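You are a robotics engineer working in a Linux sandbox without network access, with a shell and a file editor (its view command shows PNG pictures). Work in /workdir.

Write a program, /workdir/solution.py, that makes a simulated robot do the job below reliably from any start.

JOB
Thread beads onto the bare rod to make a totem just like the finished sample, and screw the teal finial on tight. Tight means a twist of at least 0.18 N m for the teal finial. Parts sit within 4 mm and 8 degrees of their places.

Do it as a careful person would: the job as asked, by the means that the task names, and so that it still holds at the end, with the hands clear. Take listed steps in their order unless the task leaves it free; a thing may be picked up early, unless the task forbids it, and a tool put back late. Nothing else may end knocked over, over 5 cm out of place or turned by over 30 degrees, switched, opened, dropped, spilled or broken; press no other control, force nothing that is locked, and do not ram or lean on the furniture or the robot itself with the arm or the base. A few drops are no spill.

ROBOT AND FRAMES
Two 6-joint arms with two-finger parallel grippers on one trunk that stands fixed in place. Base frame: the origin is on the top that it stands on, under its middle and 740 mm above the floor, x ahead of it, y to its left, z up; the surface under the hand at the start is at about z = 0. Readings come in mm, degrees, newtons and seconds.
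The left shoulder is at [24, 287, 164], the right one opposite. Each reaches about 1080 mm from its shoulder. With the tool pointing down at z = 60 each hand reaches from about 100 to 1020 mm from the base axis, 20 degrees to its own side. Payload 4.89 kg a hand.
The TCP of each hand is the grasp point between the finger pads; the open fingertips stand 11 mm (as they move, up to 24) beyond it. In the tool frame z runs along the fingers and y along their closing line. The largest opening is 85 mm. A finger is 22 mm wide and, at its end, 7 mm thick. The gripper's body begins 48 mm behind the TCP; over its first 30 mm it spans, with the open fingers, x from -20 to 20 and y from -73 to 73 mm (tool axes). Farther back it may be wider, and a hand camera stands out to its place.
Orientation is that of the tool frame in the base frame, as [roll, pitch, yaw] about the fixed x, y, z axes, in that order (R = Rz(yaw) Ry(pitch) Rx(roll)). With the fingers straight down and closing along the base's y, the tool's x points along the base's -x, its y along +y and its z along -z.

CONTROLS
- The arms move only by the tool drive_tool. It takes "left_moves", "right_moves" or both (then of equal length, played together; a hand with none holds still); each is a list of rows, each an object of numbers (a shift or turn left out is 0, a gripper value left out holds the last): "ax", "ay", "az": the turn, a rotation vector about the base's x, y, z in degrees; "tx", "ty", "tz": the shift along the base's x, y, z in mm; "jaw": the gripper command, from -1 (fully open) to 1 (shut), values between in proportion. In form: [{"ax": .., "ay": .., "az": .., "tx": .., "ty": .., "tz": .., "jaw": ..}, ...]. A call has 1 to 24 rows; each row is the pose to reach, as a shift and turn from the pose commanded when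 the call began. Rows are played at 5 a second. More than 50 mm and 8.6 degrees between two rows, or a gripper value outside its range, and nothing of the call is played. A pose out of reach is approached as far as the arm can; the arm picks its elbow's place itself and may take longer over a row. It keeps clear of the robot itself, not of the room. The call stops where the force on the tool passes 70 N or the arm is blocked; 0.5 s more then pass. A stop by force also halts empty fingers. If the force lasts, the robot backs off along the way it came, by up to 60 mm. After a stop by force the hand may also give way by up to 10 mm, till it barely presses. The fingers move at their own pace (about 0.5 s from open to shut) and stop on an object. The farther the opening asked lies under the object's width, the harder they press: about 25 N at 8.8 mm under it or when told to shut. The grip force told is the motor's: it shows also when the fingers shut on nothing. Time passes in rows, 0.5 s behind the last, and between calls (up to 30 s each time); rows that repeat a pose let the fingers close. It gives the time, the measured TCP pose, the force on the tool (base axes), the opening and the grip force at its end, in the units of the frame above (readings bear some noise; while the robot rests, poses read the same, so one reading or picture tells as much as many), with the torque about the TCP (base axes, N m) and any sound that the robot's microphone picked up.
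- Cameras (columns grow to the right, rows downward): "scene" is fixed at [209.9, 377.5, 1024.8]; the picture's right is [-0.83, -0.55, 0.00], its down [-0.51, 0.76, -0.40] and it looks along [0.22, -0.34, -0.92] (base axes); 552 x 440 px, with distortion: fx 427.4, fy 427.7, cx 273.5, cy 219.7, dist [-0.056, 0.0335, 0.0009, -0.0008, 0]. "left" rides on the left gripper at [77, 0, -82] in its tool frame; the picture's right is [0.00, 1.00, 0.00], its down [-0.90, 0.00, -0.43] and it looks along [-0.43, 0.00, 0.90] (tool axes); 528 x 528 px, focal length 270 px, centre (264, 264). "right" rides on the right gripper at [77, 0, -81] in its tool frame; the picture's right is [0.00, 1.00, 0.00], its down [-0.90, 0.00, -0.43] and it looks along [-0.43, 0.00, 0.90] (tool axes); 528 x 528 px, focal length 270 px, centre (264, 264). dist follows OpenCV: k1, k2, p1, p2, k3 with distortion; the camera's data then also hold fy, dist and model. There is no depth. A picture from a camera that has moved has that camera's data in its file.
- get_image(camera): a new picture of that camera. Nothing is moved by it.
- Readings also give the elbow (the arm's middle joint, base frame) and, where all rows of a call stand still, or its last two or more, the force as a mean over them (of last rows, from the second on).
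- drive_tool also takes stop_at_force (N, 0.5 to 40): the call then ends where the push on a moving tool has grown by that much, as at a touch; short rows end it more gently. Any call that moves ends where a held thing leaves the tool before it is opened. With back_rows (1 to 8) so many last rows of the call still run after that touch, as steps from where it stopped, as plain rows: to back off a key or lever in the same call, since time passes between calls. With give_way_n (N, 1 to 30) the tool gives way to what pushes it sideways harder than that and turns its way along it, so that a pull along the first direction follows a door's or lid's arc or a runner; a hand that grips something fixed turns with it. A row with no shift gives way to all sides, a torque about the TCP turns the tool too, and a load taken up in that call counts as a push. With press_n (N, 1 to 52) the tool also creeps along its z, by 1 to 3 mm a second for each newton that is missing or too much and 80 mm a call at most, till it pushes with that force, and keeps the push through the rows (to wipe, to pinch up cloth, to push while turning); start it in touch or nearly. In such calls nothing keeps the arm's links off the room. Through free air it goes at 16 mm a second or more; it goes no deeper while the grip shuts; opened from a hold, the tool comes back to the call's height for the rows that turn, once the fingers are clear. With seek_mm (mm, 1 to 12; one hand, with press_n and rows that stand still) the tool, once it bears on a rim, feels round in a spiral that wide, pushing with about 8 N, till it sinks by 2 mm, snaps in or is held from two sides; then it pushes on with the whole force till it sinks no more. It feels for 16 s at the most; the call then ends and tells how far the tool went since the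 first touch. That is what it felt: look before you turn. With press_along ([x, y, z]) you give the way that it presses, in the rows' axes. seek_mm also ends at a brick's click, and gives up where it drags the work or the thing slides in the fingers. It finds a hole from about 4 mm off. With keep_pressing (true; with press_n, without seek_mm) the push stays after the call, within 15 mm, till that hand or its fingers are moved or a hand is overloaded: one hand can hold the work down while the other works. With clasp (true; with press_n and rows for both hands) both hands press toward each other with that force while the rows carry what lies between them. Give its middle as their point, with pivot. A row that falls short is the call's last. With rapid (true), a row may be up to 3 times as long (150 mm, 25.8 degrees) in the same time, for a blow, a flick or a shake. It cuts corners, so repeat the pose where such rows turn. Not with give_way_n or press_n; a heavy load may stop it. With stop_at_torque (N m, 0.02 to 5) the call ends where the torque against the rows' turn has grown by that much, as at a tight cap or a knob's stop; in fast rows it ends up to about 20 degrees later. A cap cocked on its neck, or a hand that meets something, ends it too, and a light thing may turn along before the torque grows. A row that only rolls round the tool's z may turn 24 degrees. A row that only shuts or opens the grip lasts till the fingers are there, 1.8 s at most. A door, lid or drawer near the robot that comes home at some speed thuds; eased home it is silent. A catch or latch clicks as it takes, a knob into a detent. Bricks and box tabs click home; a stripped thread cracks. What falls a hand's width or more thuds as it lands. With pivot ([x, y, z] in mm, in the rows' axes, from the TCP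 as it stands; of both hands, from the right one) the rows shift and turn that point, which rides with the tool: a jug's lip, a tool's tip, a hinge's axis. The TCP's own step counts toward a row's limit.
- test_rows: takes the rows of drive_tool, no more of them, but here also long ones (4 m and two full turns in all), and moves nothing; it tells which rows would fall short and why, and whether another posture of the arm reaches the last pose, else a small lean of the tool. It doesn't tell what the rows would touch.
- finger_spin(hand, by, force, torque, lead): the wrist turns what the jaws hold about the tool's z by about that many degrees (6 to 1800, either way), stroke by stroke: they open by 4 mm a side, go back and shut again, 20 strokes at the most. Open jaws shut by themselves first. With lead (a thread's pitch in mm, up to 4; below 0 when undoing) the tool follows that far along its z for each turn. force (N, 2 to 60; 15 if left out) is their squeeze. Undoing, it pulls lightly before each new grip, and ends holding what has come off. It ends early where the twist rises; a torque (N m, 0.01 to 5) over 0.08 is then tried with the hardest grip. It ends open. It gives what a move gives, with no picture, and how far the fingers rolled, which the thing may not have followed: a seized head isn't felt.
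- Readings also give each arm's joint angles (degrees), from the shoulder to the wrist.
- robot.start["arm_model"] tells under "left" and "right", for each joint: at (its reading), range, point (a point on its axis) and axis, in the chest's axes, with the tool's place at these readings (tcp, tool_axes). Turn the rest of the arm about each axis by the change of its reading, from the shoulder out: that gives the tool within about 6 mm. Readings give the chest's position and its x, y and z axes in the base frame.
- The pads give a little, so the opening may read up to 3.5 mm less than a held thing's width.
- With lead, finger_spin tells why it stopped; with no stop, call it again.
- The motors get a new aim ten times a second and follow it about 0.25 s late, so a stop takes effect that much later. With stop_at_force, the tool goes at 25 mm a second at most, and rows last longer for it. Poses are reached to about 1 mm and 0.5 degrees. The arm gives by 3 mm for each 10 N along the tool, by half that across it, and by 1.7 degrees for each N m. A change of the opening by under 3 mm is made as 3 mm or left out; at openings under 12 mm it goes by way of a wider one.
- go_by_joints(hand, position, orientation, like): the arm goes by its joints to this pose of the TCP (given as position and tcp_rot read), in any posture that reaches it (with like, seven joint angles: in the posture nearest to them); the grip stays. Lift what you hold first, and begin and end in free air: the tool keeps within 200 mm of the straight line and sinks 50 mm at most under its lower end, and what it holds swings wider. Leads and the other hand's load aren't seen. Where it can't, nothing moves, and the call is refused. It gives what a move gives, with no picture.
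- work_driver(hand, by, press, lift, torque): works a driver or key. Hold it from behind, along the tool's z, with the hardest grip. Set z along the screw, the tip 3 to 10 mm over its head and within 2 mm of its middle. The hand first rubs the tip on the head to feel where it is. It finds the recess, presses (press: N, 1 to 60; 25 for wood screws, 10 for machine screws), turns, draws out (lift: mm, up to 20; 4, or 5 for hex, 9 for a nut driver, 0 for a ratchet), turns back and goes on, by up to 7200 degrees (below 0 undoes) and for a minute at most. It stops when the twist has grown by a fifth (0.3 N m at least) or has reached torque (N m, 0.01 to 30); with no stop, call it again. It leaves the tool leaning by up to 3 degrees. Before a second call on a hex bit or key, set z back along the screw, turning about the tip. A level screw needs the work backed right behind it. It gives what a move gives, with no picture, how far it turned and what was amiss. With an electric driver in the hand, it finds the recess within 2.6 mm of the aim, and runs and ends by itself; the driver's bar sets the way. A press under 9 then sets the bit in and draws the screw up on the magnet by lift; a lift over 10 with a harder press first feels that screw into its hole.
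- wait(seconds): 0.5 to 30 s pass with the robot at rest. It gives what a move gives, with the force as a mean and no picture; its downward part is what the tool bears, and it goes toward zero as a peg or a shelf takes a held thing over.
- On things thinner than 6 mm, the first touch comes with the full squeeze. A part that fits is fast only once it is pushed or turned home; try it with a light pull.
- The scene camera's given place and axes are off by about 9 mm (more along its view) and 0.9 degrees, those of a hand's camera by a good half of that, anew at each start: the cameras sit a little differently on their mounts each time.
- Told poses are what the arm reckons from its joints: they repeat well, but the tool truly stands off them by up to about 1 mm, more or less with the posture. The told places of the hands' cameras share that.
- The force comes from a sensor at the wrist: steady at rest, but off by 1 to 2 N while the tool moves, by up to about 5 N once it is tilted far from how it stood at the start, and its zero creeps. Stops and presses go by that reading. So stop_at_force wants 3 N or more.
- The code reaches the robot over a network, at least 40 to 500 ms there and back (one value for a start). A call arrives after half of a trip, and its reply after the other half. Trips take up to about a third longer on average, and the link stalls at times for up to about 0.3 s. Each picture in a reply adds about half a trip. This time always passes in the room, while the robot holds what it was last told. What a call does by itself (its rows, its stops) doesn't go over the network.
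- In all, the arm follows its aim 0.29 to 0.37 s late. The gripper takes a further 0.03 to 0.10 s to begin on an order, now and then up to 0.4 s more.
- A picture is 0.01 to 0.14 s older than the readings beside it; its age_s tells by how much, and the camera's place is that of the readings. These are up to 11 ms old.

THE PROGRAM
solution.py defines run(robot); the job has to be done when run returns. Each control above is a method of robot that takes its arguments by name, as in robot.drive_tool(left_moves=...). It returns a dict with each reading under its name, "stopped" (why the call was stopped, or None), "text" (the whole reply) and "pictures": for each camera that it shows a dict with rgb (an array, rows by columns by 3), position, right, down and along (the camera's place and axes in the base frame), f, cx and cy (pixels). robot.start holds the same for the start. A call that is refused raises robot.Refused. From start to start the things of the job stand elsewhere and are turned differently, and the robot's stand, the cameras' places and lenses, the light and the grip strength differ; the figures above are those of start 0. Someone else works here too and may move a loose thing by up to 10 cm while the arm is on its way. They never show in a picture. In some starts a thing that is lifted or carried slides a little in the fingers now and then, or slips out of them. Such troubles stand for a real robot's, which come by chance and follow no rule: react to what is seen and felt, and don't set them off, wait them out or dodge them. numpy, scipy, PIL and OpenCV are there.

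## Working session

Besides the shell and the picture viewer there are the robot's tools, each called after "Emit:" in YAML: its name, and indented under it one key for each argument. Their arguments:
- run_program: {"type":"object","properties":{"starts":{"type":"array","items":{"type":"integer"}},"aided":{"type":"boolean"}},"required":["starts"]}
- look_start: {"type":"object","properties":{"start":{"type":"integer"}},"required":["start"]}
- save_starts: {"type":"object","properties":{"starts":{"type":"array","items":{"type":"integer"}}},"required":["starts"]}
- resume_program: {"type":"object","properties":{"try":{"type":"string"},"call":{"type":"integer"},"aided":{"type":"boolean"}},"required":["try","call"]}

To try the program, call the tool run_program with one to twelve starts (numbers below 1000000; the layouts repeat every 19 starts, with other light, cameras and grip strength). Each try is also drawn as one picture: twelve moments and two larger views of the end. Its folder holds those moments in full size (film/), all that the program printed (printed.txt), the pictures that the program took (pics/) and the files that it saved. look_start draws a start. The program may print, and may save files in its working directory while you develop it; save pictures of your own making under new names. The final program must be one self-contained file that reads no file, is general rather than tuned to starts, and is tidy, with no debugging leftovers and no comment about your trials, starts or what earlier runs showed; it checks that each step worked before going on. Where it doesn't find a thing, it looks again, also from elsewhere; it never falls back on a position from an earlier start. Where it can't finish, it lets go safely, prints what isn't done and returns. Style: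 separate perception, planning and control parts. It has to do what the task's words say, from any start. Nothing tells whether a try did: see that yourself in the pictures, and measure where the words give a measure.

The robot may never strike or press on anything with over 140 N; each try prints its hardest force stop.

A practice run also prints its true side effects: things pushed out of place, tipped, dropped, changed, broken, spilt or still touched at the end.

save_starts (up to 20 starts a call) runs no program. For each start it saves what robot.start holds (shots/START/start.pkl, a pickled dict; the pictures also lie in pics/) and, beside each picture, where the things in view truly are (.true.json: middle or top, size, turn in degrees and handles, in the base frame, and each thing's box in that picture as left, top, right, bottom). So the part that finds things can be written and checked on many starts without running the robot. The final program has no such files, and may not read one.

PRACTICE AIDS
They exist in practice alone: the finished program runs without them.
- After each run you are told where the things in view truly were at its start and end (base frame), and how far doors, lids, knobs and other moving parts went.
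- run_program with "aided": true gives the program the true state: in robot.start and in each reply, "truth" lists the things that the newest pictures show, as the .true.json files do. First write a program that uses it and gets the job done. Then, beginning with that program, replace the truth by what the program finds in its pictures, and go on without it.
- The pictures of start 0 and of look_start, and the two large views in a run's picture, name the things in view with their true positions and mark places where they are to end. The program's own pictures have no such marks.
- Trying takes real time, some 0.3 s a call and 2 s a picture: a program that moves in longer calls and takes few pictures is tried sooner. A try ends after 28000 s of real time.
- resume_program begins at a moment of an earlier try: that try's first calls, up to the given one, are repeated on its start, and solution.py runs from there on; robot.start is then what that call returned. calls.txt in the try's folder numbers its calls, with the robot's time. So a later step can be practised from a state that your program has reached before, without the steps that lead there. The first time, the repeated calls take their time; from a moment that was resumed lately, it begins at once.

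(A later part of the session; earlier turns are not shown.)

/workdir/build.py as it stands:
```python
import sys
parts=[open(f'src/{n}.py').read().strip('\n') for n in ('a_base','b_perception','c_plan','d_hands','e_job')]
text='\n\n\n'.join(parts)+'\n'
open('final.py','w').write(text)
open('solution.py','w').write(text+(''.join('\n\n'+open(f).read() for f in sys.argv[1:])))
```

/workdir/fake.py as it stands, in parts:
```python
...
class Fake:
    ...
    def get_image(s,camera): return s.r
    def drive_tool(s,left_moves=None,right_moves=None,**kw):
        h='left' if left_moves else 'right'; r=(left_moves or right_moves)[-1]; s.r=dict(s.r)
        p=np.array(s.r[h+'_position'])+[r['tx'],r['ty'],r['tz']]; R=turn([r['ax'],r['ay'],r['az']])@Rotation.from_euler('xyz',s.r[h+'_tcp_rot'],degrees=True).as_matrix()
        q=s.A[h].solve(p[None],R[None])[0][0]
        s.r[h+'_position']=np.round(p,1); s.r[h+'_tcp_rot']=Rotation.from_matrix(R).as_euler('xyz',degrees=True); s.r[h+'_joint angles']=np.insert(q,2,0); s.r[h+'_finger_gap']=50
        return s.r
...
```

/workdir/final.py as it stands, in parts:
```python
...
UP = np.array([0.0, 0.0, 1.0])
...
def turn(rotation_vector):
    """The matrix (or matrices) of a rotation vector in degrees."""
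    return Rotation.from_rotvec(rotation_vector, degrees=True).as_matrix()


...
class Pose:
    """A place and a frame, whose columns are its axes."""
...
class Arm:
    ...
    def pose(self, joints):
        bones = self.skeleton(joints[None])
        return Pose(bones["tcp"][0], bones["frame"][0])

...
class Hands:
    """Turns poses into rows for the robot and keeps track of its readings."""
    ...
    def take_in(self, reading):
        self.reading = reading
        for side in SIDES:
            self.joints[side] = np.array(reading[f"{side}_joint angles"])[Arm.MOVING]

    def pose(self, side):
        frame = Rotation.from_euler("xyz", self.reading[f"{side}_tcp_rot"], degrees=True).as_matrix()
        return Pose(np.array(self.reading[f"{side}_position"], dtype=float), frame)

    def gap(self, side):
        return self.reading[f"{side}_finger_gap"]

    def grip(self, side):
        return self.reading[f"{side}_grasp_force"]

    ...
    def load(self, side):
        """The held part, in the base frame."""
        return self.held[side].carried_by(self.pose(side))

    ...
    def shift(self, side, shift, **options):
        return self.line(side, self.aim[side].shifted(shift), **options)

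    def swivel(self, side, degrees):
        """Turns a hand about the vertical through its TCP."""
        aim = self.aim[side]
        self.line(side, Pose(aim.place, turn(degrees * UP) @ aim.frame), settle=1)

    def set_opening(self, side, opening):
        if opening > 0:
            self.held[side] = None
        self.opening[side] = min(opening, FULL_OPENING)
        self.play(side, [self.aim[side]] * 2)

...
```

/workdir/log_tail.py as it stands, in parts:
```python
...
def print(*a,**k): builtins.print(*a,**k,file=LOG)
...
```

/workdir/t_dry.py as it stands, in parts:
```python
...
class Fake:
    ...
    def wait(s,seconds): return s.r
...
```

```bash
cd /workdir && cat src/b_perception.py
```

```text
# =====================================================================================
# Perception: from pictures to the places of things
# =====================================================================================

TABLE_COLOUR = np.array([138.0, 122.0, 93.0])
PAINTS = {"red": (160, 56, 36), "orange": (214, 118, 52), "yellow": (226, 186, 72), "green": (84, 130, 82),
          "teal": (46, 116, 112), "blue": (70, 100, 154), "white": (238, 234, 222), "black": (66, 61, 55)}
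SHADED_PAINTS = {"red": (80, 20, 8), "orange": (141, 72, 23), "yellow": (110, 88, 15), "green": (42, 70, 38),
                 "teal": (33, 97, 96), "blue": (20, 36, 63), "white": (124, 122, 112), "black": (18, 13, 9)}
BACKDROPS = {"table": (138, 118, 82), "worn": (150, 142, 120), "board": (126, 110, 88), "shade": (88, 76, 56),
             "foot": (96, 68, 52), "cloth": (140, 80, 50)}
TABLE_CORNERS = (60, -660), (760, 700)
MAP_STEP = 2.0
BLOCK_HEIGHT = 35.0


def sample(image, pixels, how=cv2.INTER_LINEAR):
    """An image's values at an array of pixel positions; zero outside the image."""
    where = np.clip(pixels, -9, 9999).astype(np.float32).reshape(len(pixels), -1, 2)
    return cv2.remap(image, where, None, how).reshape(pixels.shape[:-1] + image.shape[2:])


def tone(rgb, lightness):
    """Colours as two log ratios, which shading leaves alone, and a weighted log brightness."""
    r, g, b = np.moveaxis(np.log(np.asarray(rgb, dtype=np.float32) + 10), -1, 0)
    return np.stack([r - g, (r + g) / 2 - b, lightness * (r + g + b) / 3], axis=-1)


def nearest_colours(rgb, palette, lightness):
    """For an array of colours, the names of the nearest ones in a palette."""
    distances = cdist(tone(rgb, lightness).reshape(-1, 3), tone(list(palette.values()), lightness))
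    return np.array(list(palette))[distances.argmin(axis=1)].reshape(rgb.shape[:-1])


def level_grid(low, high, step, level):
    """A grid of points at one height, with x along its rows and y along its columns."""
    x, y = np.meshgrid(np.arange(low[0], high[0], step), np.arange(low[1], high[1], step), indexing="ij")
    return np.stack([x, y, np.full(x.shape, level)], axis=-1).astype(float)


def round_kernel(radius):
    return cv2.getStructuringElement(cv2.MORPH_ELLIPSE, (2 * radius + 1,) * 2)


# ---- cameras

@dataclass(eq=False)
class Calibration:
    """A hand camera's shift and turn on its mount, in its own frame, and its colour gains."""
    mount: np.ndarray
    gains: np.ndarray


class View:
    """One picture of a hand camera, with the camera's place and what the hand itself hides."""

    def __init__(self, picture, tool, opening):
        self.raw = np.ascontiguousarray(picture["rgb"])
        self.focal = picture["f"]
        self.middle = np.array([picture["cx"], picture["cy"]]) - 0.5
        axes = np.array([picture["right"], picture["down"], picture["along"]]).T
        self.told = Pose(np.array(picture["position"], dtype=float), Rotation.from_matrix(axes).as_matrix())
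        self.eye, self.frame = self.told.place, self.told.frame
        self.tool, self.opening = tool, opening
        self.rgb = self.lab = None
        self.free = self.uncovered()

    def remount(self, mount):
        self.eye = self.told.place + self.told.frame @ mount[:3]
        self.frame = self.told.frame @ turn(mount[3:])

    def correct(self, calibration):
        self.remount(calibration.mount)
        self.free = self.uncovered()
        self.rgb = (self.raw * calibration.gains).astype(np.float32)
        smooth = np.minimum(cv2.GaussianBlur(self.rgb, (0, 0), 0.6) / 255, 1)
        self.lab = cv2.cvtColor(smooth, cv2.COLOR_RGB2Lab) * np.float32([0.55, 1, 1])
        return self

    def uncovered(self):
        """For each pixel, how far it lies from the fingers, the palm and the picture's border."""
        mask = np.pad(np.ones(np.subtract(self.raw.shape[:2], 2), np.uint8), 1)
        outline = hand_outline(self.opening)[0]
        outline = outline[(outline[:, 2] > -75) & (outline[:, 0] > -25)]
        for group in (outline[:, 1] >= self.opening / 2, outline[:, 1] <= -self.opening / 2, outline[:, 2] < -45):
            pixels = self.project(self.tool.place + outline[group] @ self.tool.frame.T)
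            cv2.fillConvexPoly(mask, cv2.convexHull(pixels.astype(np.int32)), 0)
        return cv2.distanceTransform(mask, cv2.DIST_L2, 3)

    def project(self, points):
        local = (points - self.eye) @ self.frame
        return local[..., :2] / np.maximum(local[..., 2:], 1e-3) * self.focal + self.middle

    def rays(self, pixels):
        flat = (pixels - self.middle) / self.focal
        return unit(np.concatenate([flat, np.ones_like(flat[..., :1])], axis=-1) @ self.frame.T)

    def scale(self, point):
        """Pixels per mm at a point."""
        return self.focal / max((point - self.eye) @ self.frame[:, 2], 1e-3)

    def shows(self, points, margin=4):
        return sample(self.free, self.project(points)) > margin

    def colours(self, points):
        return sample(self.rgb, self.project(points))


def calibrate(views):
    """Sets up a camera from several views of the table: its grain gives the mount, its colour the gains."""
    ground = level_grid((40, -560), (640, 560), 1.0, BOARD_SIZE[2])
    sift, features, wood = cv2.SIFT_create(nfeatures=2000, contrastThreshold=0.01), [], []
    for view in views:
        flat, shown = sample(view.raw, view.project(ground), cv2.INTER_CUBIC), view.shows(ground, 10)
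        keys, descriptors = sift.detectAndCompute(cv2.cvtColor(flat, cv2.COLOR_RGB2GRAY), shown.astype(np.uint8))
        wood.append(flat[shown][::23])
        if len(keys) > 10:
            features.append((view, ground[0, 0] + [(key.pt[1], key.pt[0], 0) for key in keys], descriptors))
    matches = []
    for (one, spots, descriptors), (other, other_spots, other_descriptors) in itertools.combinations(features, 2):
        near = (cdist(spots, other_spots) < 45).astype(np.uint8)
        pairs = cv2.BFMatcher().knnMatch(descriptors, other_descriptors, 2, mask=near)
        good = [pair[0] for pair in pairs if len(pair) == 2 and pair[0].distance < 0.7 * pair[1].distance]
        if len(good) > 5:
            matches.append((one, one.project(spots[[match.queryIdx for match in good]]),
                            other, other.project(other_spots[[match.trainIdx for match in good]])))
    if sum(len(match[1]) for match in matches) < 100:
        raise Trouble("too little of the table was seen to set up a hand camera")

    def misses(mount):
        for view in views:
            view.remount(mount)
        return np.concatenate([unit(np.cross(one.rays(a), other.rays(b))) @ (one.eye - other.eye)
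                               for one, a, other, b in matches])

    mount = np.zeros(6)
    for tolerance in (3.0, 1.0, 0.5):
        mount = least_squares(misses, mount, loss="cauchy", f_scale=tolerance).x
    gains = TABLE_COLOUR / np.median(np.concatenate(wood), axis=0)
    return Calibration(mount, gains / gains.mean())


# ---- the table from above

class TopView:
    """The table at one height as the median of many views, so that what is tall or passing drops out."""

    def __init__(self, views, level):
        self.points = level_grid(*TABLE_CORNERS, MAP_STEP, level)
        layers = np.array([np.where(view.shows(self.points, 10)[..., None], view.colours(self.points), np.nan)
                           for view in views])
        for _ in range(2):
            ratios = (self.median(layers[:, ::4, ::4]) + 4) / (layers[:, ::4, ::4] + 4)
            layers *= np.nanmedian(ratios, axis=(1, 2), keepdims=True)
        rgb = self.median(layers)
        rgb = rgb * TABLE_COLOUR / np.nanmedian(rgb, axis=(0, 1))
        self.rgb = np.where(np.isnan(rgb), TABLE_COLOUR, rgb).astype(np.float32)

    @staticmethod
    def median(layers):
        count = np.sum(~np.isnan(layers), axis=0, keepdims=True)
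        ordered = np.sort(layers, axis=0)
        middles = np.maximum((count - 1) // 2, 0), count // 2
        return np.mean([np.take_along_axis(ordered, middle, 0)[0] for middle in middles], axis=0)

    def labels(self):
        """For each cell, the name of the nearest paint or backdrop colour."""
        return nearest_colours(cv2.GaussianBlur(self.rgb, (0, 0), 0.7), {**PAINTS, **BACKDROPS}, 0.6)

    def near(self, place, radius):
        return np.linalg.norm(self.points[..., :2] - place[:2], axis=-1) < radius

    def best_match(self, image, template, allowed=True):
        """The score and the place at which a template fits an image of the cells best."""
        response = np.where(allowed, cv2.filter2D(image, -1, template.astype(np.float32)), -np.inf)
        cell = np.unravel_index(np.argmax(response), response.shape)
        return response[cell], self.points[cell][:2]


def step_template(outside, width):
    """Weights that compare a band inside an outline with a band outside it."""
    weights = -np.sign(outside) * (np.abs(outside) < width)
    return np.where(weights > 0, 1 / np.sum(weights > 0), weights / np.sum(weights < 0))


def find_board(views):
    """The board is a little greyer and darker than the table round it."""
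    top = TopView(views, BOARD_SIZE[2])
    tones = tone(top.rgb, 0.25) - tone(TABLE_COLOUR, 0.25)
    dull = np.interp(-tones[..., 1] - tones[..., 2], (-0.08, 0.04, 0.13, 0.2), (0, 1, 1, 0.5)).astype(np.float32)
    whole = np.all(np.abs(top.points - top.points.mean(axis=(0, 1)))[..., :2]
                   < np.ptp(TABLE_CORNERS, axis=0) / 2 - BOARD_SIZE[:2] / 2 - 40, axis=-1)
    cells = level_grid((-300, -440), (301, 441), MAP_STEP, 0)
    found = []
    for yaw in np.arange(-20, 20.1, 0.5):
        outside = Board(np.zeros(2), yaw).beyond_edges(cells).max(axis=-1)
        found.append((*top.best_match(dull, step_template(outside, 12.0), whole), yaw))
    score, centre, yaw = max(found, key=lambda match: match[0])
    if score < 0.15:
        raise Trouble("the bead board was not found")
    return Board(centre, yaw)


def find_foot(views, level, allowed):
    """A dark brown foot that stands at the given level, among the places that a test allows."""
    top = TopView(views, level + FOOT.outline[2][1])
    redness = (tone(top.rgb, 1.0) - tone(TABLE_COLOUR, 1.0)) @ [1.0, -0.3, -0.12]
    brown = np.interp(redness, (0.06, 0.15, 0.29, 0.38), (0, 1, 1, 0)).astype(np.float32)
    outside = np.linalg.norm(level_grid((-80, -80), (81, 81), MAP_STEP, 0), axis=-1) - FOOT.radius
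    score, place = top.best_match(brown, step_template(outside, 12.0), allowed(top.points))
    if score < 0.35:
        raise Trouble("a totem's foot was not found")
    return fit_resting(standing("brown", FOOT, place, level), views)[0]


def find_heaps(top, labels):
    """Large coloured things like a heap of cloth."""
    coloured = ~np.isin(labels, ("table", "worn", "board", "shade", "white", "black"))
    coloured = cv2.morphologyEx(coloured.astype(np.uint8), cv2.MORPH_CLOSE, round_kernel(2))
    count, pieces, stats, _ = cv2.connectedComponentsWithStats(coloured)
    large = [i for i in range(1, count) if stats[i, cv2.CC_STAT_AREA] * MAP_STEP ** 2 > 5000]
    mask = binary_fill_holes(np.isin(pieces, large))
    depth = distance_transform_edt(mask) - distance_transform_edt(~mask) if large else np.full(mask.shape, -500.0)
    return Heaps(top.points[0, 0, :2], MAP_STEP, MAP_STEP * depth)


def find_patches(top, labels):
    """Patches of paint about as large as a part, as (colour, centre), the largest first."""
    patches = []
    for colour in PAINTS:
        mask = cv2.morphologyEx((labels == colour).astype(np.uint8), cv2.MORPH_CLOSE, round_kernel(1))
        mask = binary_fill_holes(mask)
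        depth = distance_transform_edt(mask) * MAP_STEP
        while depth.max() > 6.5:
            cell = np.unravel_index(np.argmax(depth), depth.shape)
            own = mask & top.near(top.points[cell], depth[cell] + 6)
            core = labels[top.near(top.points[cell], 0.8 * depth[cell])]
            if depth[cell] < 36 and np.mean(core == colour) > 0.4:
                patches.append((depth[cell], colour, top.points[own].mean(axis=0)))
            depth[top.near(top.points[cell], 1.3 * depth[cell] + 9)] = 0
    return [patch[1:] for patch in sorted(patches, key=lambda patch: -patch[0])]


# ---- fitting shapes to what the cameras see

@dataclass
class Sightings:
    """Planes through camera centres that graze a part's outline or run through the mouth of its hole."""
    normals: np.ndarray
    offsets: np.ndarray
    weights: np.ndarray
    hole_seen_from: np.ndarray

    @classmethod
    def through(cls, eye, normals, weights, hole_seen_from=(0.0, 0.0, 0.0)):
        return cls(normals, normals @ eye, weights * np.ones(len(normals)), np.tile(hole_seen_from, (len(normals), 1)))

    @classmethod
    def joined(cls, several):
        return cls(*(np.concatenate(arrays) for arrays in zip(*(vars(one).values() for one in several))))

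    def centre_offsets(self, shape, axes):
        """For k axes, how far along each plane's normal the part's centre would have to lie."""
        along = axes @ self.normals.T
        across = np.sqrt(np.maximum(1 - along ** 2, 0))
        outline = np.max([r * across + (h - shape.height / 2) * along for r, h in shape.outline], axis=0)
        mouth = np.sign(axes @ self.hole_seen_from.T) * (shape.height / 2 - 1.0) * along
        return self.offsets - np.where(self.hole_seen_from.any(axis=1), mouth, outline)

    def solve(self, shape, axes, tolerance, prior, stiffness):
        """For k axes: the best centres, held to a prior centre by a stiffness matrix, and their misfits."""
        wanted = self.centre_offsets(shape, axes) - self.normals @ prior
        products = (self.normals[:, :, None] * self.normals[:, None]).reshape(-1, 9)
        misses = np.zeros_like(wanted)
        for scale in tolerance * np.array([1, 4, 2, 1, 1, 1]):
            weights = self.weights / (1 + (misses / scale) ** 2)
            system = (weights @ products).reshape(-1, 3, 3) + stiffness
            shifts = np.linalg.solve(system, ((weights * wanted) @ self.normals)[..., None])[..., 0]
            misses = shifts @ self.normals.T - wanted
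        return prior + shifts, np.log1p((misses / tolerance) ** 2) @ self.weights / max(self.weights.sum(), 1e-6)

    def agreement(self, part):
        """The share of a part's outline that was seen within a millimetre of its place."""
        misses = self.centre_offsets(part.shape, part.axis[None])[0] - self.normals @ part.centre
        return np.mean(np.minimum(4 * self.weights, 1) * (np.abs(misses) < 1.0))


def spread_axes(around, widest, step):
    """Directions within an angle of a given one, about a step apart."""
    first, second = cross_axes(around)
    rings = [(tilt, np.arange(0, 360, 360 / max(round(360 * np.sin(np.radians(tilt)) / step), 1)))
             for tilt in np.arange(0, widest + 1e-3, step)]
    return np.concatenate([turn(tilt * (heading(angles)[:, :2] @ [first, second])) @ around for tilt, angles in rings])


def fit_freely(part, sightings, widest=180, tolerance=1.2):
    """Finds the centre and axis of a part that agree best with the sightings; gives it and its misfit."""
    for step in (12.0, 3.0, 1.0):
        axes = spread_axes(part.axis, widest, step)
        centres, misfits = sightings.solve(part.shape, axes, tolerance, part.centre, 1e-3 * np.eye(3))
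        best, widest = np.argmin(misfits), step
        part = replace(part, centre=centres[best], axis=axes[best])
    return part, misfits[best]


def patch_sightings(view, colour, centre):
    """The outline of a patch of paint in one view, and the dark mouth of a hole within it."""
    sight = unit(centre - view.eye)
    across = np.array(cross_axes(sight))
    directions, radii = heading(np.arange(0, 360, 10.0))[:, :2] @ across, np.arange(0.25, 40, 0.5)
    points = centre + directions[:, None] * radii[:, None]
    if not view.shows(points[:, 56]).all():
        return []
    lightness = 1.0 if colour in ("white", "black") else 0.1
    tones = tone(view.colours(points), lightness)
    inside, outside = np.median(tones[:, 12:24], axis=(0, 1)), np.median(tones[:, 68:], axis=(0, 1))
    contrast, expected = inside - outside, tone(PAINTS[colour], lightness) - tone(TABLE_COLOUR, lightness)
    if contrast @ expected < 0.3 * expected @ expected or angle_between(contrast, expected) > 45:
        return []
    share = np.clip((tones - outside) @ contrast / (contrast @ contrast), 0, 0.9) - 0.45
    share[:, :14] = 0.1
    edge = median_filter(radii[np.argmax(np.cumsum(share, axis=1), axis=1)] + 0.25, 3, mode="wrap")
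    reach = np.max(edge * (directions @ directions.T), axis=1)
    normals = unit(directions - sight * reach[:, None] / np.linalg.norm(centre - view.eye))
    found = [Sightings.through(view.eye, normals, 1.0)]
    cells = level_grid((-24, -24), (24.1, 24.1), 0.5, 0)[..., :2] @ across
    light = tone(view.colours(centre + cells), 1.0)[..., 2]
    hollow = cv2.GaussianBlur(light, (0, 0), 9) - cv2.GaussianBlur(light, (0, 0), 4)
    depth = np.min(reach - cells @ directions.T, axis=-1)
    cell = np.unravel_index(np.argmax(np.where(depth > 3, hollow, -1)), hollow.shape)
    if hollow[cell] > 0.13 and depth[cell] > 4:
        ray = unit(centre + cells[cell] - view.eye)
        found.append(Sightings.through(view.eye, np.array(cross_axes(ray)), 4.0, -ray))
    return found


def silhouette(view, part, count=60):
    """Evenly spaced pixels on a part's outline, with their outward normals."""
    hull = cv2.convexHull(view.project(part.surface(72)).astype(np.float32))[:, 0].astype(float)
    sides = np.roll(hull, -1, axis=0) - hull
    lengths = np.linalg.norm(sides, axis=1)
    ends = np.cumsum(lengths)
    marks = (np.arange(count) + 0.5) / count * ends[-1]
    side = np.searchsorted(ends, marks)
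    along = unit(sides[side])
    return hull[side] + along * (marks - ends[side] + lengths[side])[:, None], along[:, ::-1] * [1, -1]


def edge_strengths(view, pixels, normals, steps):
    """How sharply the colour changes across an outline, at the given steps along its normals."""
    lines = pixels[:, None] + normals[:, None] * steps[:, None]
    change = sample(view.lab, lines + 0.7 * normals[:, None]) - sample(view.lab, lines - 0.7 * normals[:, None])
    return np.linalg.norm(change, axis=-1)


def traced_edges(view, part, reach, among_fingers=False):
    """Where a part's own colours give way to those round it, within some mm of its supposed outline."""
    pixels, normals = silhouette(view, part)
    reach = np.clip(reach * view.scale(part.centre), 2.0, 20.0)
    steps, middle = np.linspace(-reach, reach, 41), view.project(part.centre)
    lines = pixels[:, None] + normals[:, None] * steps[:, None]
    inside = middle + (pixels - middle)[::2, None] * np.linspace(0.3, 0.92, 6)[:, None]
    outside = pixels[::2, None] + normals[::2, None] * np.linspace(0.6, 1.6, 4)[:, None] * reach
    colours = sample(view.lab, lines).reshape(-1, 3)
    own, other = (np.mean((1 + cdist(colours, sample(view.lab, region).reshape(-1, 3), "sqeuclidean") / 16) ** -3, axis=1)
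                  for region in (inside, outside))
    belongs = (own / (own + other) - 0.5).reshape(len(pixels), -1) * (steps[1] - steps[0])
    gain = np.cumsum(belongs, axis=1) - belongs / 2
    strengths = edge_strengths(view, pixels, normals, steps)
    best = np.argmax(gain + np.sqrt(strengths), axis=1)
    strengths *= np.abs(steps - steps[best, None]) < 1.6
    strength = strengths.max(axis=1)
    crest = np.maximum(strengths - 0.6 * strength[:, None], 0)
    pixels = pixels + normals * (crest @ steps / (crest.sum(axis=1) + 1e-9))[:, None]
    planes = unit(np.cross(view.rays(pixels + normals[:, ::-1] * [-1, 1]), view.rays(pixels)))
    sureness = gain[np.arange(len(best)), best] - np.maximum(gain[:, 0], gain[:, -1])
    weights = np.clip(strength / 8 - 0.1, 0, 1) * np.clip(sureness / min(reach / 4, 1), 0, 1)
    visible = among_fingers | (sample(view.free, lines).min(axis=1) > 2)
    return Sightings.through(view.eye, planes, weights * visible)


def fit_resting(part, views):
    """Slides and turns a part on its support to match the views; gives it and how well it agrees."""
    for reach in (5.0, 3.0, 2.0):
        sightings = Sightings.joined([traced_edges(view, part, reach) for view in views])
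        yaws = np.arange(-6.0, 7.0)
        axes = turn(np.outer(yaws, UP)) @ part.axis
        centres, misfits = sightings.solve(part.shape, axes, 0.6, part.centre, np.diag([1e-2, 1e-2, 1e6]))
        best = np.argmin(misfits + 0.005 * np.abs(yaws))
        part = replace(part, centre=centres[best], axis=axes[best])
    return part, sightings.agreement(part)


def fit_held(held, view):
    """Where a held part lies between the fingers, in the tool frame, and how well that agrees with the view."""
    closing = view.tool.frame[:, 1]
    expected, pitches = held.carried_by(view.tool), np.arange(-30.0, 31.0)
    axes = turn(np.outer(pitches, closing)) @ expected.axis
    stiffness = 0.5 * np.outer(closing, closing) + 0.03 * np.eye(3)
    fits = []
    for shift in ((0, 0, 0), (6, 0, 0), (-6, 0, 0), (0, 0, 6), (0, 0, -6)):
        part = replace(expected, centre=expected.centre + view.tool.frame @ shift)
        for reach in (6.0, 4.0, 2.5, 2.0) if any(shift) else (3.5, 2.5, 2.0):
            sightings = traced_edges(view, part, reach, among_fingers=True)
            centres, misfits = sightings.solve(part.shape, axes, 0.2 + 0.1 * reach, expected.centre, stiffness)
            best = np.argmin(misfits + 0.006 * np.abs(pitches))
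            part = replace(part, centre=centres[best], axis=axes[best])
        fits.append((part.relative_to(view.tool), sightings.agreement(part)))
    return max(fits, key=lambda fit: fit[1] - 0.015 * np.linalg.norm(fit[0].centre - held.centre))


def paint_share(part, view):
    """How much of the picture within a part's outline shows its paint."""
    middle = view.project(part.centre)
    pixels = middle + (silhouette(view, part)[0] - middle)[:, None] * np.linspace(0.3, 0.85, 5)[:, None]
    colours = sample(view.rgb, pixels)
    lit = nearest_colours(colours, {**PAINTS, **BACKDROPS}, 0.6) == part.colour
    return np.mean(lit | (nearest_colours(colours, SHADED_PAINTS, 0.35) == part.colour))


def seen_again(part, view):
    """A resting part at its exact place, or None if the view does not show it about where it was."""
    fits = [fit_resting(replace(part, centre=part.centre + shift), [view])
            for shift in grid((0, -11, 11), (0, -11, 11), (0,))]
    distances = [np.linalg.norm(found.centre - part.centre) for found, _ in fits]
    best = np.argmax([agreement - 0.01 * min(distance, 10) for (_, agreement), distance in zip(fits, distances)])
    found, agreement = fits[best]
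    outlined = agreement > (0.25 if distances[best] < 3.5 else 0.5)
    return found if outlined and paint_share(found, view) > max(1.1 - agreement, 0.3) else None


# ---- the loose parts

def come_to_rest(part, board):
    """Sets a roughly fitted part exactly onto what lies under it."""
    if part.shape.reversible and part.tilt > 90:
        part = replace(part, axis=-part.axis)
    may_lean = -3 < board.beyond_edges(part.centre).max() < part.shape.radius
    if part.tilt < (13 if may_lean else 25):
        return standing(*part.kind, part.centre, board.level(part.centre))
    if part.shape.reversible and part.tilt > 78:
        part = replace(part, axis=unit(part.axis * [1, 1, 0]))
    return replace(part, centre=part.centre - np.clip(board.distance(part.surface()).min(), -4, 4) * UP)


def explain_patch(views, colour, centre, board):
    """The parts that a patch of paint may be, by shape, each with the cost of taking it so."""
    seen = [(view, patch_sightings(view, colour, centre)) for view in views]
    seen = [(view, sightings) for view, sightings in seen if sightings]
    if len(seen) < 3:
        return {}
    outlines = Sightings.joined([one for _, sightings in seen for one in sightings])
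    holes = [one for _, sightings in seen for one in sightings[1:]]
    shapes = (FINIAL,) if colour == FINIAL_COLOUR else BEAD_SHAPES
    rough = sorted((fit_freely(Part(colour, shape, centre, UP), outlines) for shape in shapes), key=lambda fit: fit[1])
    choices = {}
    for part, rough_misfit in rough:
        if rough_misfit < min(rough[0][1] + 0.7, 1.8):
            for reach in (4.0, 2.5):
                edges = Sightings.joined([traced_edges(view, part, reach) for view, _ in seen] + holes)
                part, misfit = fit_freely(part, edges, 12, 0.8)
            afloat = np.clip((abs(board.distance(part.surface()).min()) - 2) / 6, 0, 1)
            if rough_misfit + misfit + afloat < 2.6:
                choices[part.shape] = come_to_rest(part, board), rough_misfit + misfit + afloat
    return choices


def find_loose_things(views, scene):
    """The heaps on the table, and for each loose part what it may be."""
    top = TopView(views, 22.0)
    labels = top.labels()
    labels[top.near(scene.foot.centre, FOOT.radius - 2) | top.near(scene.sample.centre, 105)] = "table"
    finds, taken = [], []
    for colour, centre in find_patches(top, labels):
        if all(np.linalg.norm(centre - other) > 24 for other in taken):
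            choices = explain_patch(views, colour, centre, scene.board)
            if choices:
                finds.append(choices)
                taken.append(centre)
                labels[top.near(centre, max(shape.radius for shape in choices) + 4)] = "table"
    return find_heaps(top, labels), finds


def name_parts(finds, wanted):
    """Settles each find's shape so that as many as possible of the wanted kinds are there."""
    parts = [min(choices.values(), key=lambda choice: choice[1])[0] for choices in finds]
    costs = np.full((len(finds), len(wanted)), 9.0)
    for (row, choices), (column, (colour, shape)) in itertools.product(enumerate(finds), enumerate(wanted)):
        if parts[row].colour == colour and shape in choices:
            extra = choices[shape][1] - choices[parts[row].shape][1]
            costs[row, column] = extra + 0.3 * choices[shape][1] if extra < 0.6 else 9.0
    for row, column in zip(*linear_sum_assignment(costs)):
        if costs[row, column] < 9.0:
            parts[row] = finds[row][wanted[column][1]][0]
    return parts


# ---- totems from the side

def side_evidence(part, view):
    """For a supposed part of a totem: its colour, and how well its front and its flanks bear it out (0 to 2)."""
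    toward = np.degrees(np.arctan2(*(view.eye - part.centre)[1::-1]))
    heights = np.linspace(0, part.shape.height, 14)[1:-1, None, None]
    radii = np.interp(heights, *np.transpose(part.shape.outline)[::-1])
    front = part.at_height(heights) + radii * heading(toward + np.linspace(-45, 45, 5))
    colours, counts = np.unique(nearest_colours(view.colours(front), SHADED_PAINTS, 0.35), return_counts=True)
    pixels, normals = silhouette(view, part, 90)
    flank = np.abs(normals @ unit(view.project(part.centre + UP) - view.project(part.centre))) < 0.75
    steps = np.linspace(-6, 6, 25)
    strengths = edge_strengths(view, pixels[flank], normals[flank], steps * view.scale(part.centre))
    sharpest = strengths[:, np.abs(steps) <= 1.5].max(axis=1) / (strengths.max(axis=1) + 1.5)
    return str(colours[counts.argmax()]), counts.max() / counts.sum() + sharpest.mean()


def read_totem(views, foot):
    """The likeliest lists of the kinds on a foot's rod, from the bottom up, as (score, kinds); best first."""
    base = round(foot.at_height(FOOT.height)[2])
    stacks, finished = {base: [(0.0, ())]}, []
    for level in range(base, round(foot.at_height(ROD_HEIGHT)[2])):
        below = sorted(stacks.get(level, []), key=lambda stack: -stack[0])[:4]
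        for shape in BEAD_SHAPES + (FINIAL,) if below else ():
            part = standing("", shape, foot.centre, level)
            showing = [view for view in views if view.shows(part.surface(8)).all()]
            if not showing:
                continue
            colour, evidence = side_evidence(part, min(showing, key=lambda view: abs(unit(view.eye - part.centre)[2])))
            if (colour == FINIAL_COLOUR) == (shape is FINIAL):
                gain = shape.height * (evidence - 1.15) - 6
                longer = finished if shape is FINIAL else stacks.setdefault(level + shape.height, [])
                longer += [(score + gain, kinds + ((colour, shape),)) for score, kinds in below]
    return sorted(itertools.chain(finished, *stacks.values()), key=lambda stack: -stack[0])[:5]
```

```bash
cd /workdir && for d in runs/01[1256]*; do [ -f $d/log.txt ] && { echo "== $d"; grep -A3 "picked teal finial.*lean 0\|picked teal finial.*lean -0" $d/log.txt | grep "in hand" | cut -c1-150; grep "SLID\|Trouble" $d/log.txt | cut -c1-170; }; done 2>/dev/null | head -70; python - <<'E'
import pickle
tr=pickle.load(open('/workdir/runs/016_start43/trace.pkl','rb'))
i=max(i for i,t in enumerate(tr) if t[1]=='finger_spin'); s=tr[i][2]['hand']
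print([k for k in tr[i][3] if not k.startswith(('left','right'))])
for n,name,kw,r,tag in tr[i:i+5]: print(n,name,r[s+'_position'],r[s+'_ft_force'],r['stopped'])
E
```

```text
== runs/015_start21
    in hand: diff [-2.5, 0.0, 2.2] 5 deg agree 0.62  | prior err [0.4, 0.1, -0.5] fit err [-2.1, 0.1, -2.7] tilt 0
== runs/015_start26
    in hand: diff [-0.2, 0.0, -0.3] 0 deg agree 0.54  | prior err [-0.6, -0.1, -0.4] fit err [-0.4, -0.1, -0.1] tilt 0
== runs/015_start27
    in hand: diff [0.9, 0.0, -1.1] 0 deg agree 0.60  | prior err [-1.9, 0.8, -0.2] fit err [-1.0, 0.7, 0.9] tilt 0
== runs/015_start29
    in hand: diff [0.4, 0.0, -0.6] 0 deg agree 0.75  | prior err [-0.1, -0.5, -0.3] fit err [-0.5, -0.5, 0.3] tilt 0
Trouble: the fingers shut to 0 mm at the white ring.
Trouble: the yellow ball has left the left hand.
    in hand: diff [-1.8, 0.0, 2.4] 1 deg agree 0.88 SLID | prior err [-0.2, 1.6, -0.1] fit err [-0.2, -1.4, -0.6] tilt 1
Trouble: the yellow disc has left the left hand.
== runs/016_start39
    in hand: diff [1.2, 0.0, -0.9] 2 deg agree 0.93  | prior err [-0.1, -1.2, 0.2] fit err [-0.1, 0.0, 1.1] tilt 0
== runs/016_start41
    in hand: diff [0.0, 0.0, -0.1] 0 deg agree 0.45  | prior err [0.4, 0.0, -0.4] fit err [0.4, 0.0, -0.3] tilt 0
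Trouble: the blue disc has left the right hand.
Trouble: the white ring has left the left hand.
== runs/016_start43
    in hand: diff [-3.5, 0.0, 3.1] 7 deg agree 0.58  | prior err [0.1, -0.3, -0.4] fit err [-3.2, 0.9, -3.5] tilt 0
    in hand: diff [10.9, 0.0, -7.0] 11 deg agree 0.74 SLID | prior err [-0.2, 0.3, 0.2] fit err [-11.1, -0.4, 7.1] tilt 0
Trouble: the finial did not run down its thread.
Trouble: no clear way to a free spot.
Trouble: no clear way to a free spot.
Trouble: no clear way to a free spot.
Trouble: no clear way to a free spot.
Trouble: no clear way to a free spot.
== runs/016_start47
    in hand: diff [-2.6, 0.0, 3.0] 3 deg agree 0.66  | prior err [0.1, -0.9, -0.6] fit err [2.6, -0.1, -3.6] tilt 0
Trouble: the blue ball is not where it was seen.
    in hand: diff [-1.2, 0.0, 2.2] 1 deg agree 1.00 SLID | prior err [-0.1, -0.3, -0.4] fit err [-2.1, 0.9, -1.4] tilt 0
    in hand: diff [12.0, 0.0, -9.6] 4 deg agree 0.77 SLID | prior err [0.5, -0.5, -2.4] fit err [-11.8, 0.2, 7.0] tilt 0
Trouble: the finial did not run down its thread.
Trouble: no clear way to a free spot.
Trouble: no clear way to a free spot.
Trouble: no clear way to a free spot.
Trouble: no clear way to a free spot.
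Trouble: no clear way to a free spot.
== runs/016_start49
    in hand: diff [1.2, 0.0, -2.4] 2 deg agree 0.51  | prior err [0.5, 0.6, 0.3] fit err [0.7, -0.6, 2.7] tilt 0
Trouble: the yellow ball is not where it was seen.
== runs/016_start52
    in hand: diff [1.9, 0.0, -2.2] 0 deg agree 0.43  | prior err [-0.1, 1.4, 0.2] fit err [0.2, -0.4, 2.4] tilt 0
Trouble: the black ring has left the left hand.
Trouble: the yellow disc has left the right hand.
== runs/016_start56
    in hand: diff [0.8, 0.0, -0.9] 0 deg agree 0.67  | prior err [0.1, -0.4, 0.0] fit err [0.9, -0.3, 0.9] tilt 0
['stopped', 'text', 'time_s', 'chest position', 'chest axes', 'fingers rolled', 'strokes']
270 finger_spin [393.9, 10.1, 315.4] [-0.5, 0.2, -0.6] None
271 drive_tool [393.9, 10.1, 315.7] [-0.4, 0.1, -0.7] None
272 drive_tool [393.0, 9.4, 315.4] [-3.4, -3.3, -1.3] stopped in row 3 (right hand): the force on the tool changed by as much as was asked; the commanded pose now lies on the row's line, as far along as the tool got
273 wait [393.0, 9.4, 315.4] [-3.2, -3.3, -1.3] None
274 drive_tool [407.8, -395.8, 462.6] [-0.3, 0.4, -27.9] None
```

```bash
cd /workdir && grep finger_spin runs/016_start56/log.txt | tail -1; cat > fin_tail6.py <<'E'
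def run(robot):
    H=Hands(robot); h='right'; H.opening[h]=45
    def truth():
        r=robot.get_image(camera=h); T={t['name']:t for t in r['truth']}
        return '[rel %.0f foot %.0f]'%((T['teal finial']['yaw']-T['totem foot']['yaw'])%360,T['totem foot']['yaw'])
    def now(): return '%.0f(Fz %.0f z%.1f)'%(100*H.reading[h+'_wrist_torque'][2],H.reading[h+'_ft_force'][2],H.reading[h+'_position'][2])
    def stroke(deg,rows,**kw):
        jaw=1-2*H.opening[h]/85
        H.take_in(robot.drive_tool(right_moves=[dict(az=-deg*(i+1)/rows,jaw=jaw) for i in range(rows)],**kw)); p=H.aim[h]; H.aim[h]=H.pose(h) if kw else Pose(p.place,turn(-deg*UP)@p.frame); print(now(),H.reading['stopped'] or '',end=' ')
        for l in H.reading['text'].split('\n'):
            if l.startswith('heard'): print(l)
        print([round(100*robot.wait(seconds=0.5)[h+'_wrist_torque'][2]) for _ in range(2)],truth(),end=' | ')
    def regrip(name,z,op):
        print('\n'+name,end=': ')
        H.set_opening(h,45); H.swivel(h,np.clip(100-H.joints[h][5]*-1,-170,170)); H.shift(h,(z-H.pose(h).place[2])*UP,settle=2); H.set_opening(h,op); print('j6',H.joints[h][5],'grip',H.grip(h),H.gap(h),end=' ')
    for op in (31,30,29,28,27,26,25,23,0):
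        H.set_opening(h,45); H.set_opening(h,op); print(op,H.grip(h),H.gap(h),end='; ')
    regrip('a',315,28)
    for _ in range(7): stroke(16,2)
    regrip('b',315,0)
    for _ in range(7): stroke(6,1)
    regrip('c',320,0)
    for _ in range(7): stroke(6,1)
    stroke(80,10)
    H.set_opening(h,45)
E
python build.py fin_tail6.py
```

```text
      [277 finger_spin] {'hand': 'right', 'by': 720, 'force': 20, 'torque': 0.25, 'lead': 1.25} the twist at the wrist rose to the torque asked for [] [262.4, 88.6, 311.7]
```

Emit:
resume_program:
  try: "016_start56"
  call: 277
  aided: true

```text
start 56: the program crashed; ended at 849 s after 119 calls; force stops 0; side effects: none; picture: runs/020_start56/film.png
truly, at the start (base frame, mm): totem foot middle [262.0, 88.0, 155.0], turned 172.0 degrees; blue disc bead middle [434.0, 237.0, 20.0], turned 86.0 degrees; white ring bead middle [465.0, -148.0, 19.0], turned 70.0 degrees; red drum bead middle [145.0, -93.0, 15.0], turned 101.0 degrees; green cone bead middle [153.0, -262.0, 20.0], turned -68.0 degrees; yellow ball bead middle [268.0, 305.0, 26.0], turned -13.0 degrees; white disc bead middle [284.0, -96.0, 20.0], turned -159.0 degrees; black ring bead middle [447.0, 84.0, 19.0], turned 98.0 degrees; green drum bead middle [449.0, -20.0, 24.0], turned 56.0 degrees; orange cone bead middle [325.0, 240.0, 24.0], turned -90.0 degrees; blue ball bead middle [136.0, -18.0, 14.0], turned -155.0 degrees; yellow disc bead middle [389.0, 152.0, 20.0], turned -90.0 degrees; red ring bead middle [457.0, -235.0, 19.0], turned -134.0 degrees; teal finial middle [356.0, -149.0, 26.0], turned -81.0 degrees; finished sample totem middle [579.0, -108.0, 177.0], turned -91.0 degrees; bead board middle [325.0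, 25.0, 6.0], turned -90.0 degrees
truly, at the end (base frame, mm): totem foot middle [262.0, 89.0, 155.0], turned 170.0 degrees; blue disc bead middle [262.0, 90.0, 51.0], turned 53.0 degrees; white ring bead middle [262.0, 90.0, 66.0], turned 147.0 degrees; green cone bead middle [262.0, 90.0, 109.0], turned 161.0 degrees; white disc bead middle [263.0, 90.0, 156.0], turned -174.0 degrees; black ring bead middle [263.0, 89.0, 170.0], turned 124.0 degrees; green drum bead middle [262.0, 89.0, 189.0], turned 131.0 degrees; orange cone bead middle [262.0, 90.0, 213.0], turned -105.0 degrees; yellow disc bead middle [263.0, 89.0, 261.0], turned -94.0 degrees; red ring bead middle [263.0, 89.0, 275.0], turned -88.0 degrees; teal finial middle [262.0, 89.0, 306.0], turned -123.0 degrees; bead board middle [325.0, 25.0, 6.0], turned -90.0 degrees; green ball bead middle [225.0, 240.0, 26.0], turned -90.0 degrees; blue drum bead middle [225.0, -190.0, 24.0], turned -90.0 degrees
31 3.4 32.7; 30 18.3 32.7; 29 18.4 32.7; 28 22.8 32.7; 27 26.3 32.7; 26 31.4 32.7; 25 40.5 32.7; 23 32.9 32.7; 0 40.9 32.7; 
a: j6 -97.3 grip 23.5 32.7 29(Fz 0 z315.2)  [19, 13] [rel 117 foot 172] | 30(Fz 0 z315.0)  [19, 14] [rel 101 foot 172] | 36(Fz 0 z315.0)  [24, 19] [rel 85 foot 172] | 33(Fz 1 z314.9)  [24, 9] [rel 73 foot 172] | 17(Fz 1 z314.9)  [11, 9] [rel 73 foot 172] | 36(Fz 1 z315.0)  [22, 18] [rel 68 foot 172] | 31(Fz 1 z314.9)  [26, 24] [rel 68 foot 172] | 
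b: j6 -101.2 grip 40.4 32.7 51(Fz 1 z315.0)  [46, 43] [rel 67 foot 172] | 38(Fz 0 z315.0)  [35, 32] [rel 68 foot 171] | 25(Fz 0 z315.3)  [23, 21] [rel 68 foot 171] | 42(Fz 1 z315.3)  [36, 31] [rel 68 foot 171] | 68(Fz 0 z315.2)  [62, 58] [rel 68 foot 171] | 65(Fz 0 z315.1)  [59, 56] [rel 68 foot 171] | 59(Fz 0 z315.1)  [44, 41] [rel 67 foot 171] | 
c: j6 -100.3 grip 40.8 32.4 46(Fz 3 z321.2)  [43, 36] [rel 68 foot 170] | 51(Fz 6 z322.1)  [49, 45] [rel 68 foot 170] | 71(Fz 6 z322.5)  [68, 64] [rel 68 foot 170] | 58(Fz 9 z322.9)  [55, 51] [rel 68 foot 170] | 52(Fz 9 z323.7)  [47, 44] [rel 68 foot 170] | 71(Fz 10 z324.1)  [68, 63] [rel 68 foot 170] | 57(Fz 10 z324.4)  [53, 50] [rel 67 foot 170] | 52(Fz 17 z327.4)  [50, 47] [rel 67 foot 170] | Traceback (most recent call last):
  File "<frozen runpy>", line 203, in _run_module_as_main
  File "<frozen runpy>", line 88, in _run_code
  File "solution.py", line 1781, in run
    H.set_opening(h,45)
    ~~~~~~~~~~~~~^^^^^^
  File "solution.py", line 1365, in set_opening
    self.play(side, [self.aim[side]] * 2)
    ~~~~~~~~~^^^^^^^^^^^^^^^^^^^^^^^^^^^^
  File "solution.py", line 1333, in play
    raise Trouble(f"the {side} hand fell short: {stopped or 'it did not reach the pose'}")
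<run_path>.Trouble: the right hand fell short: it did not reach the pose
```

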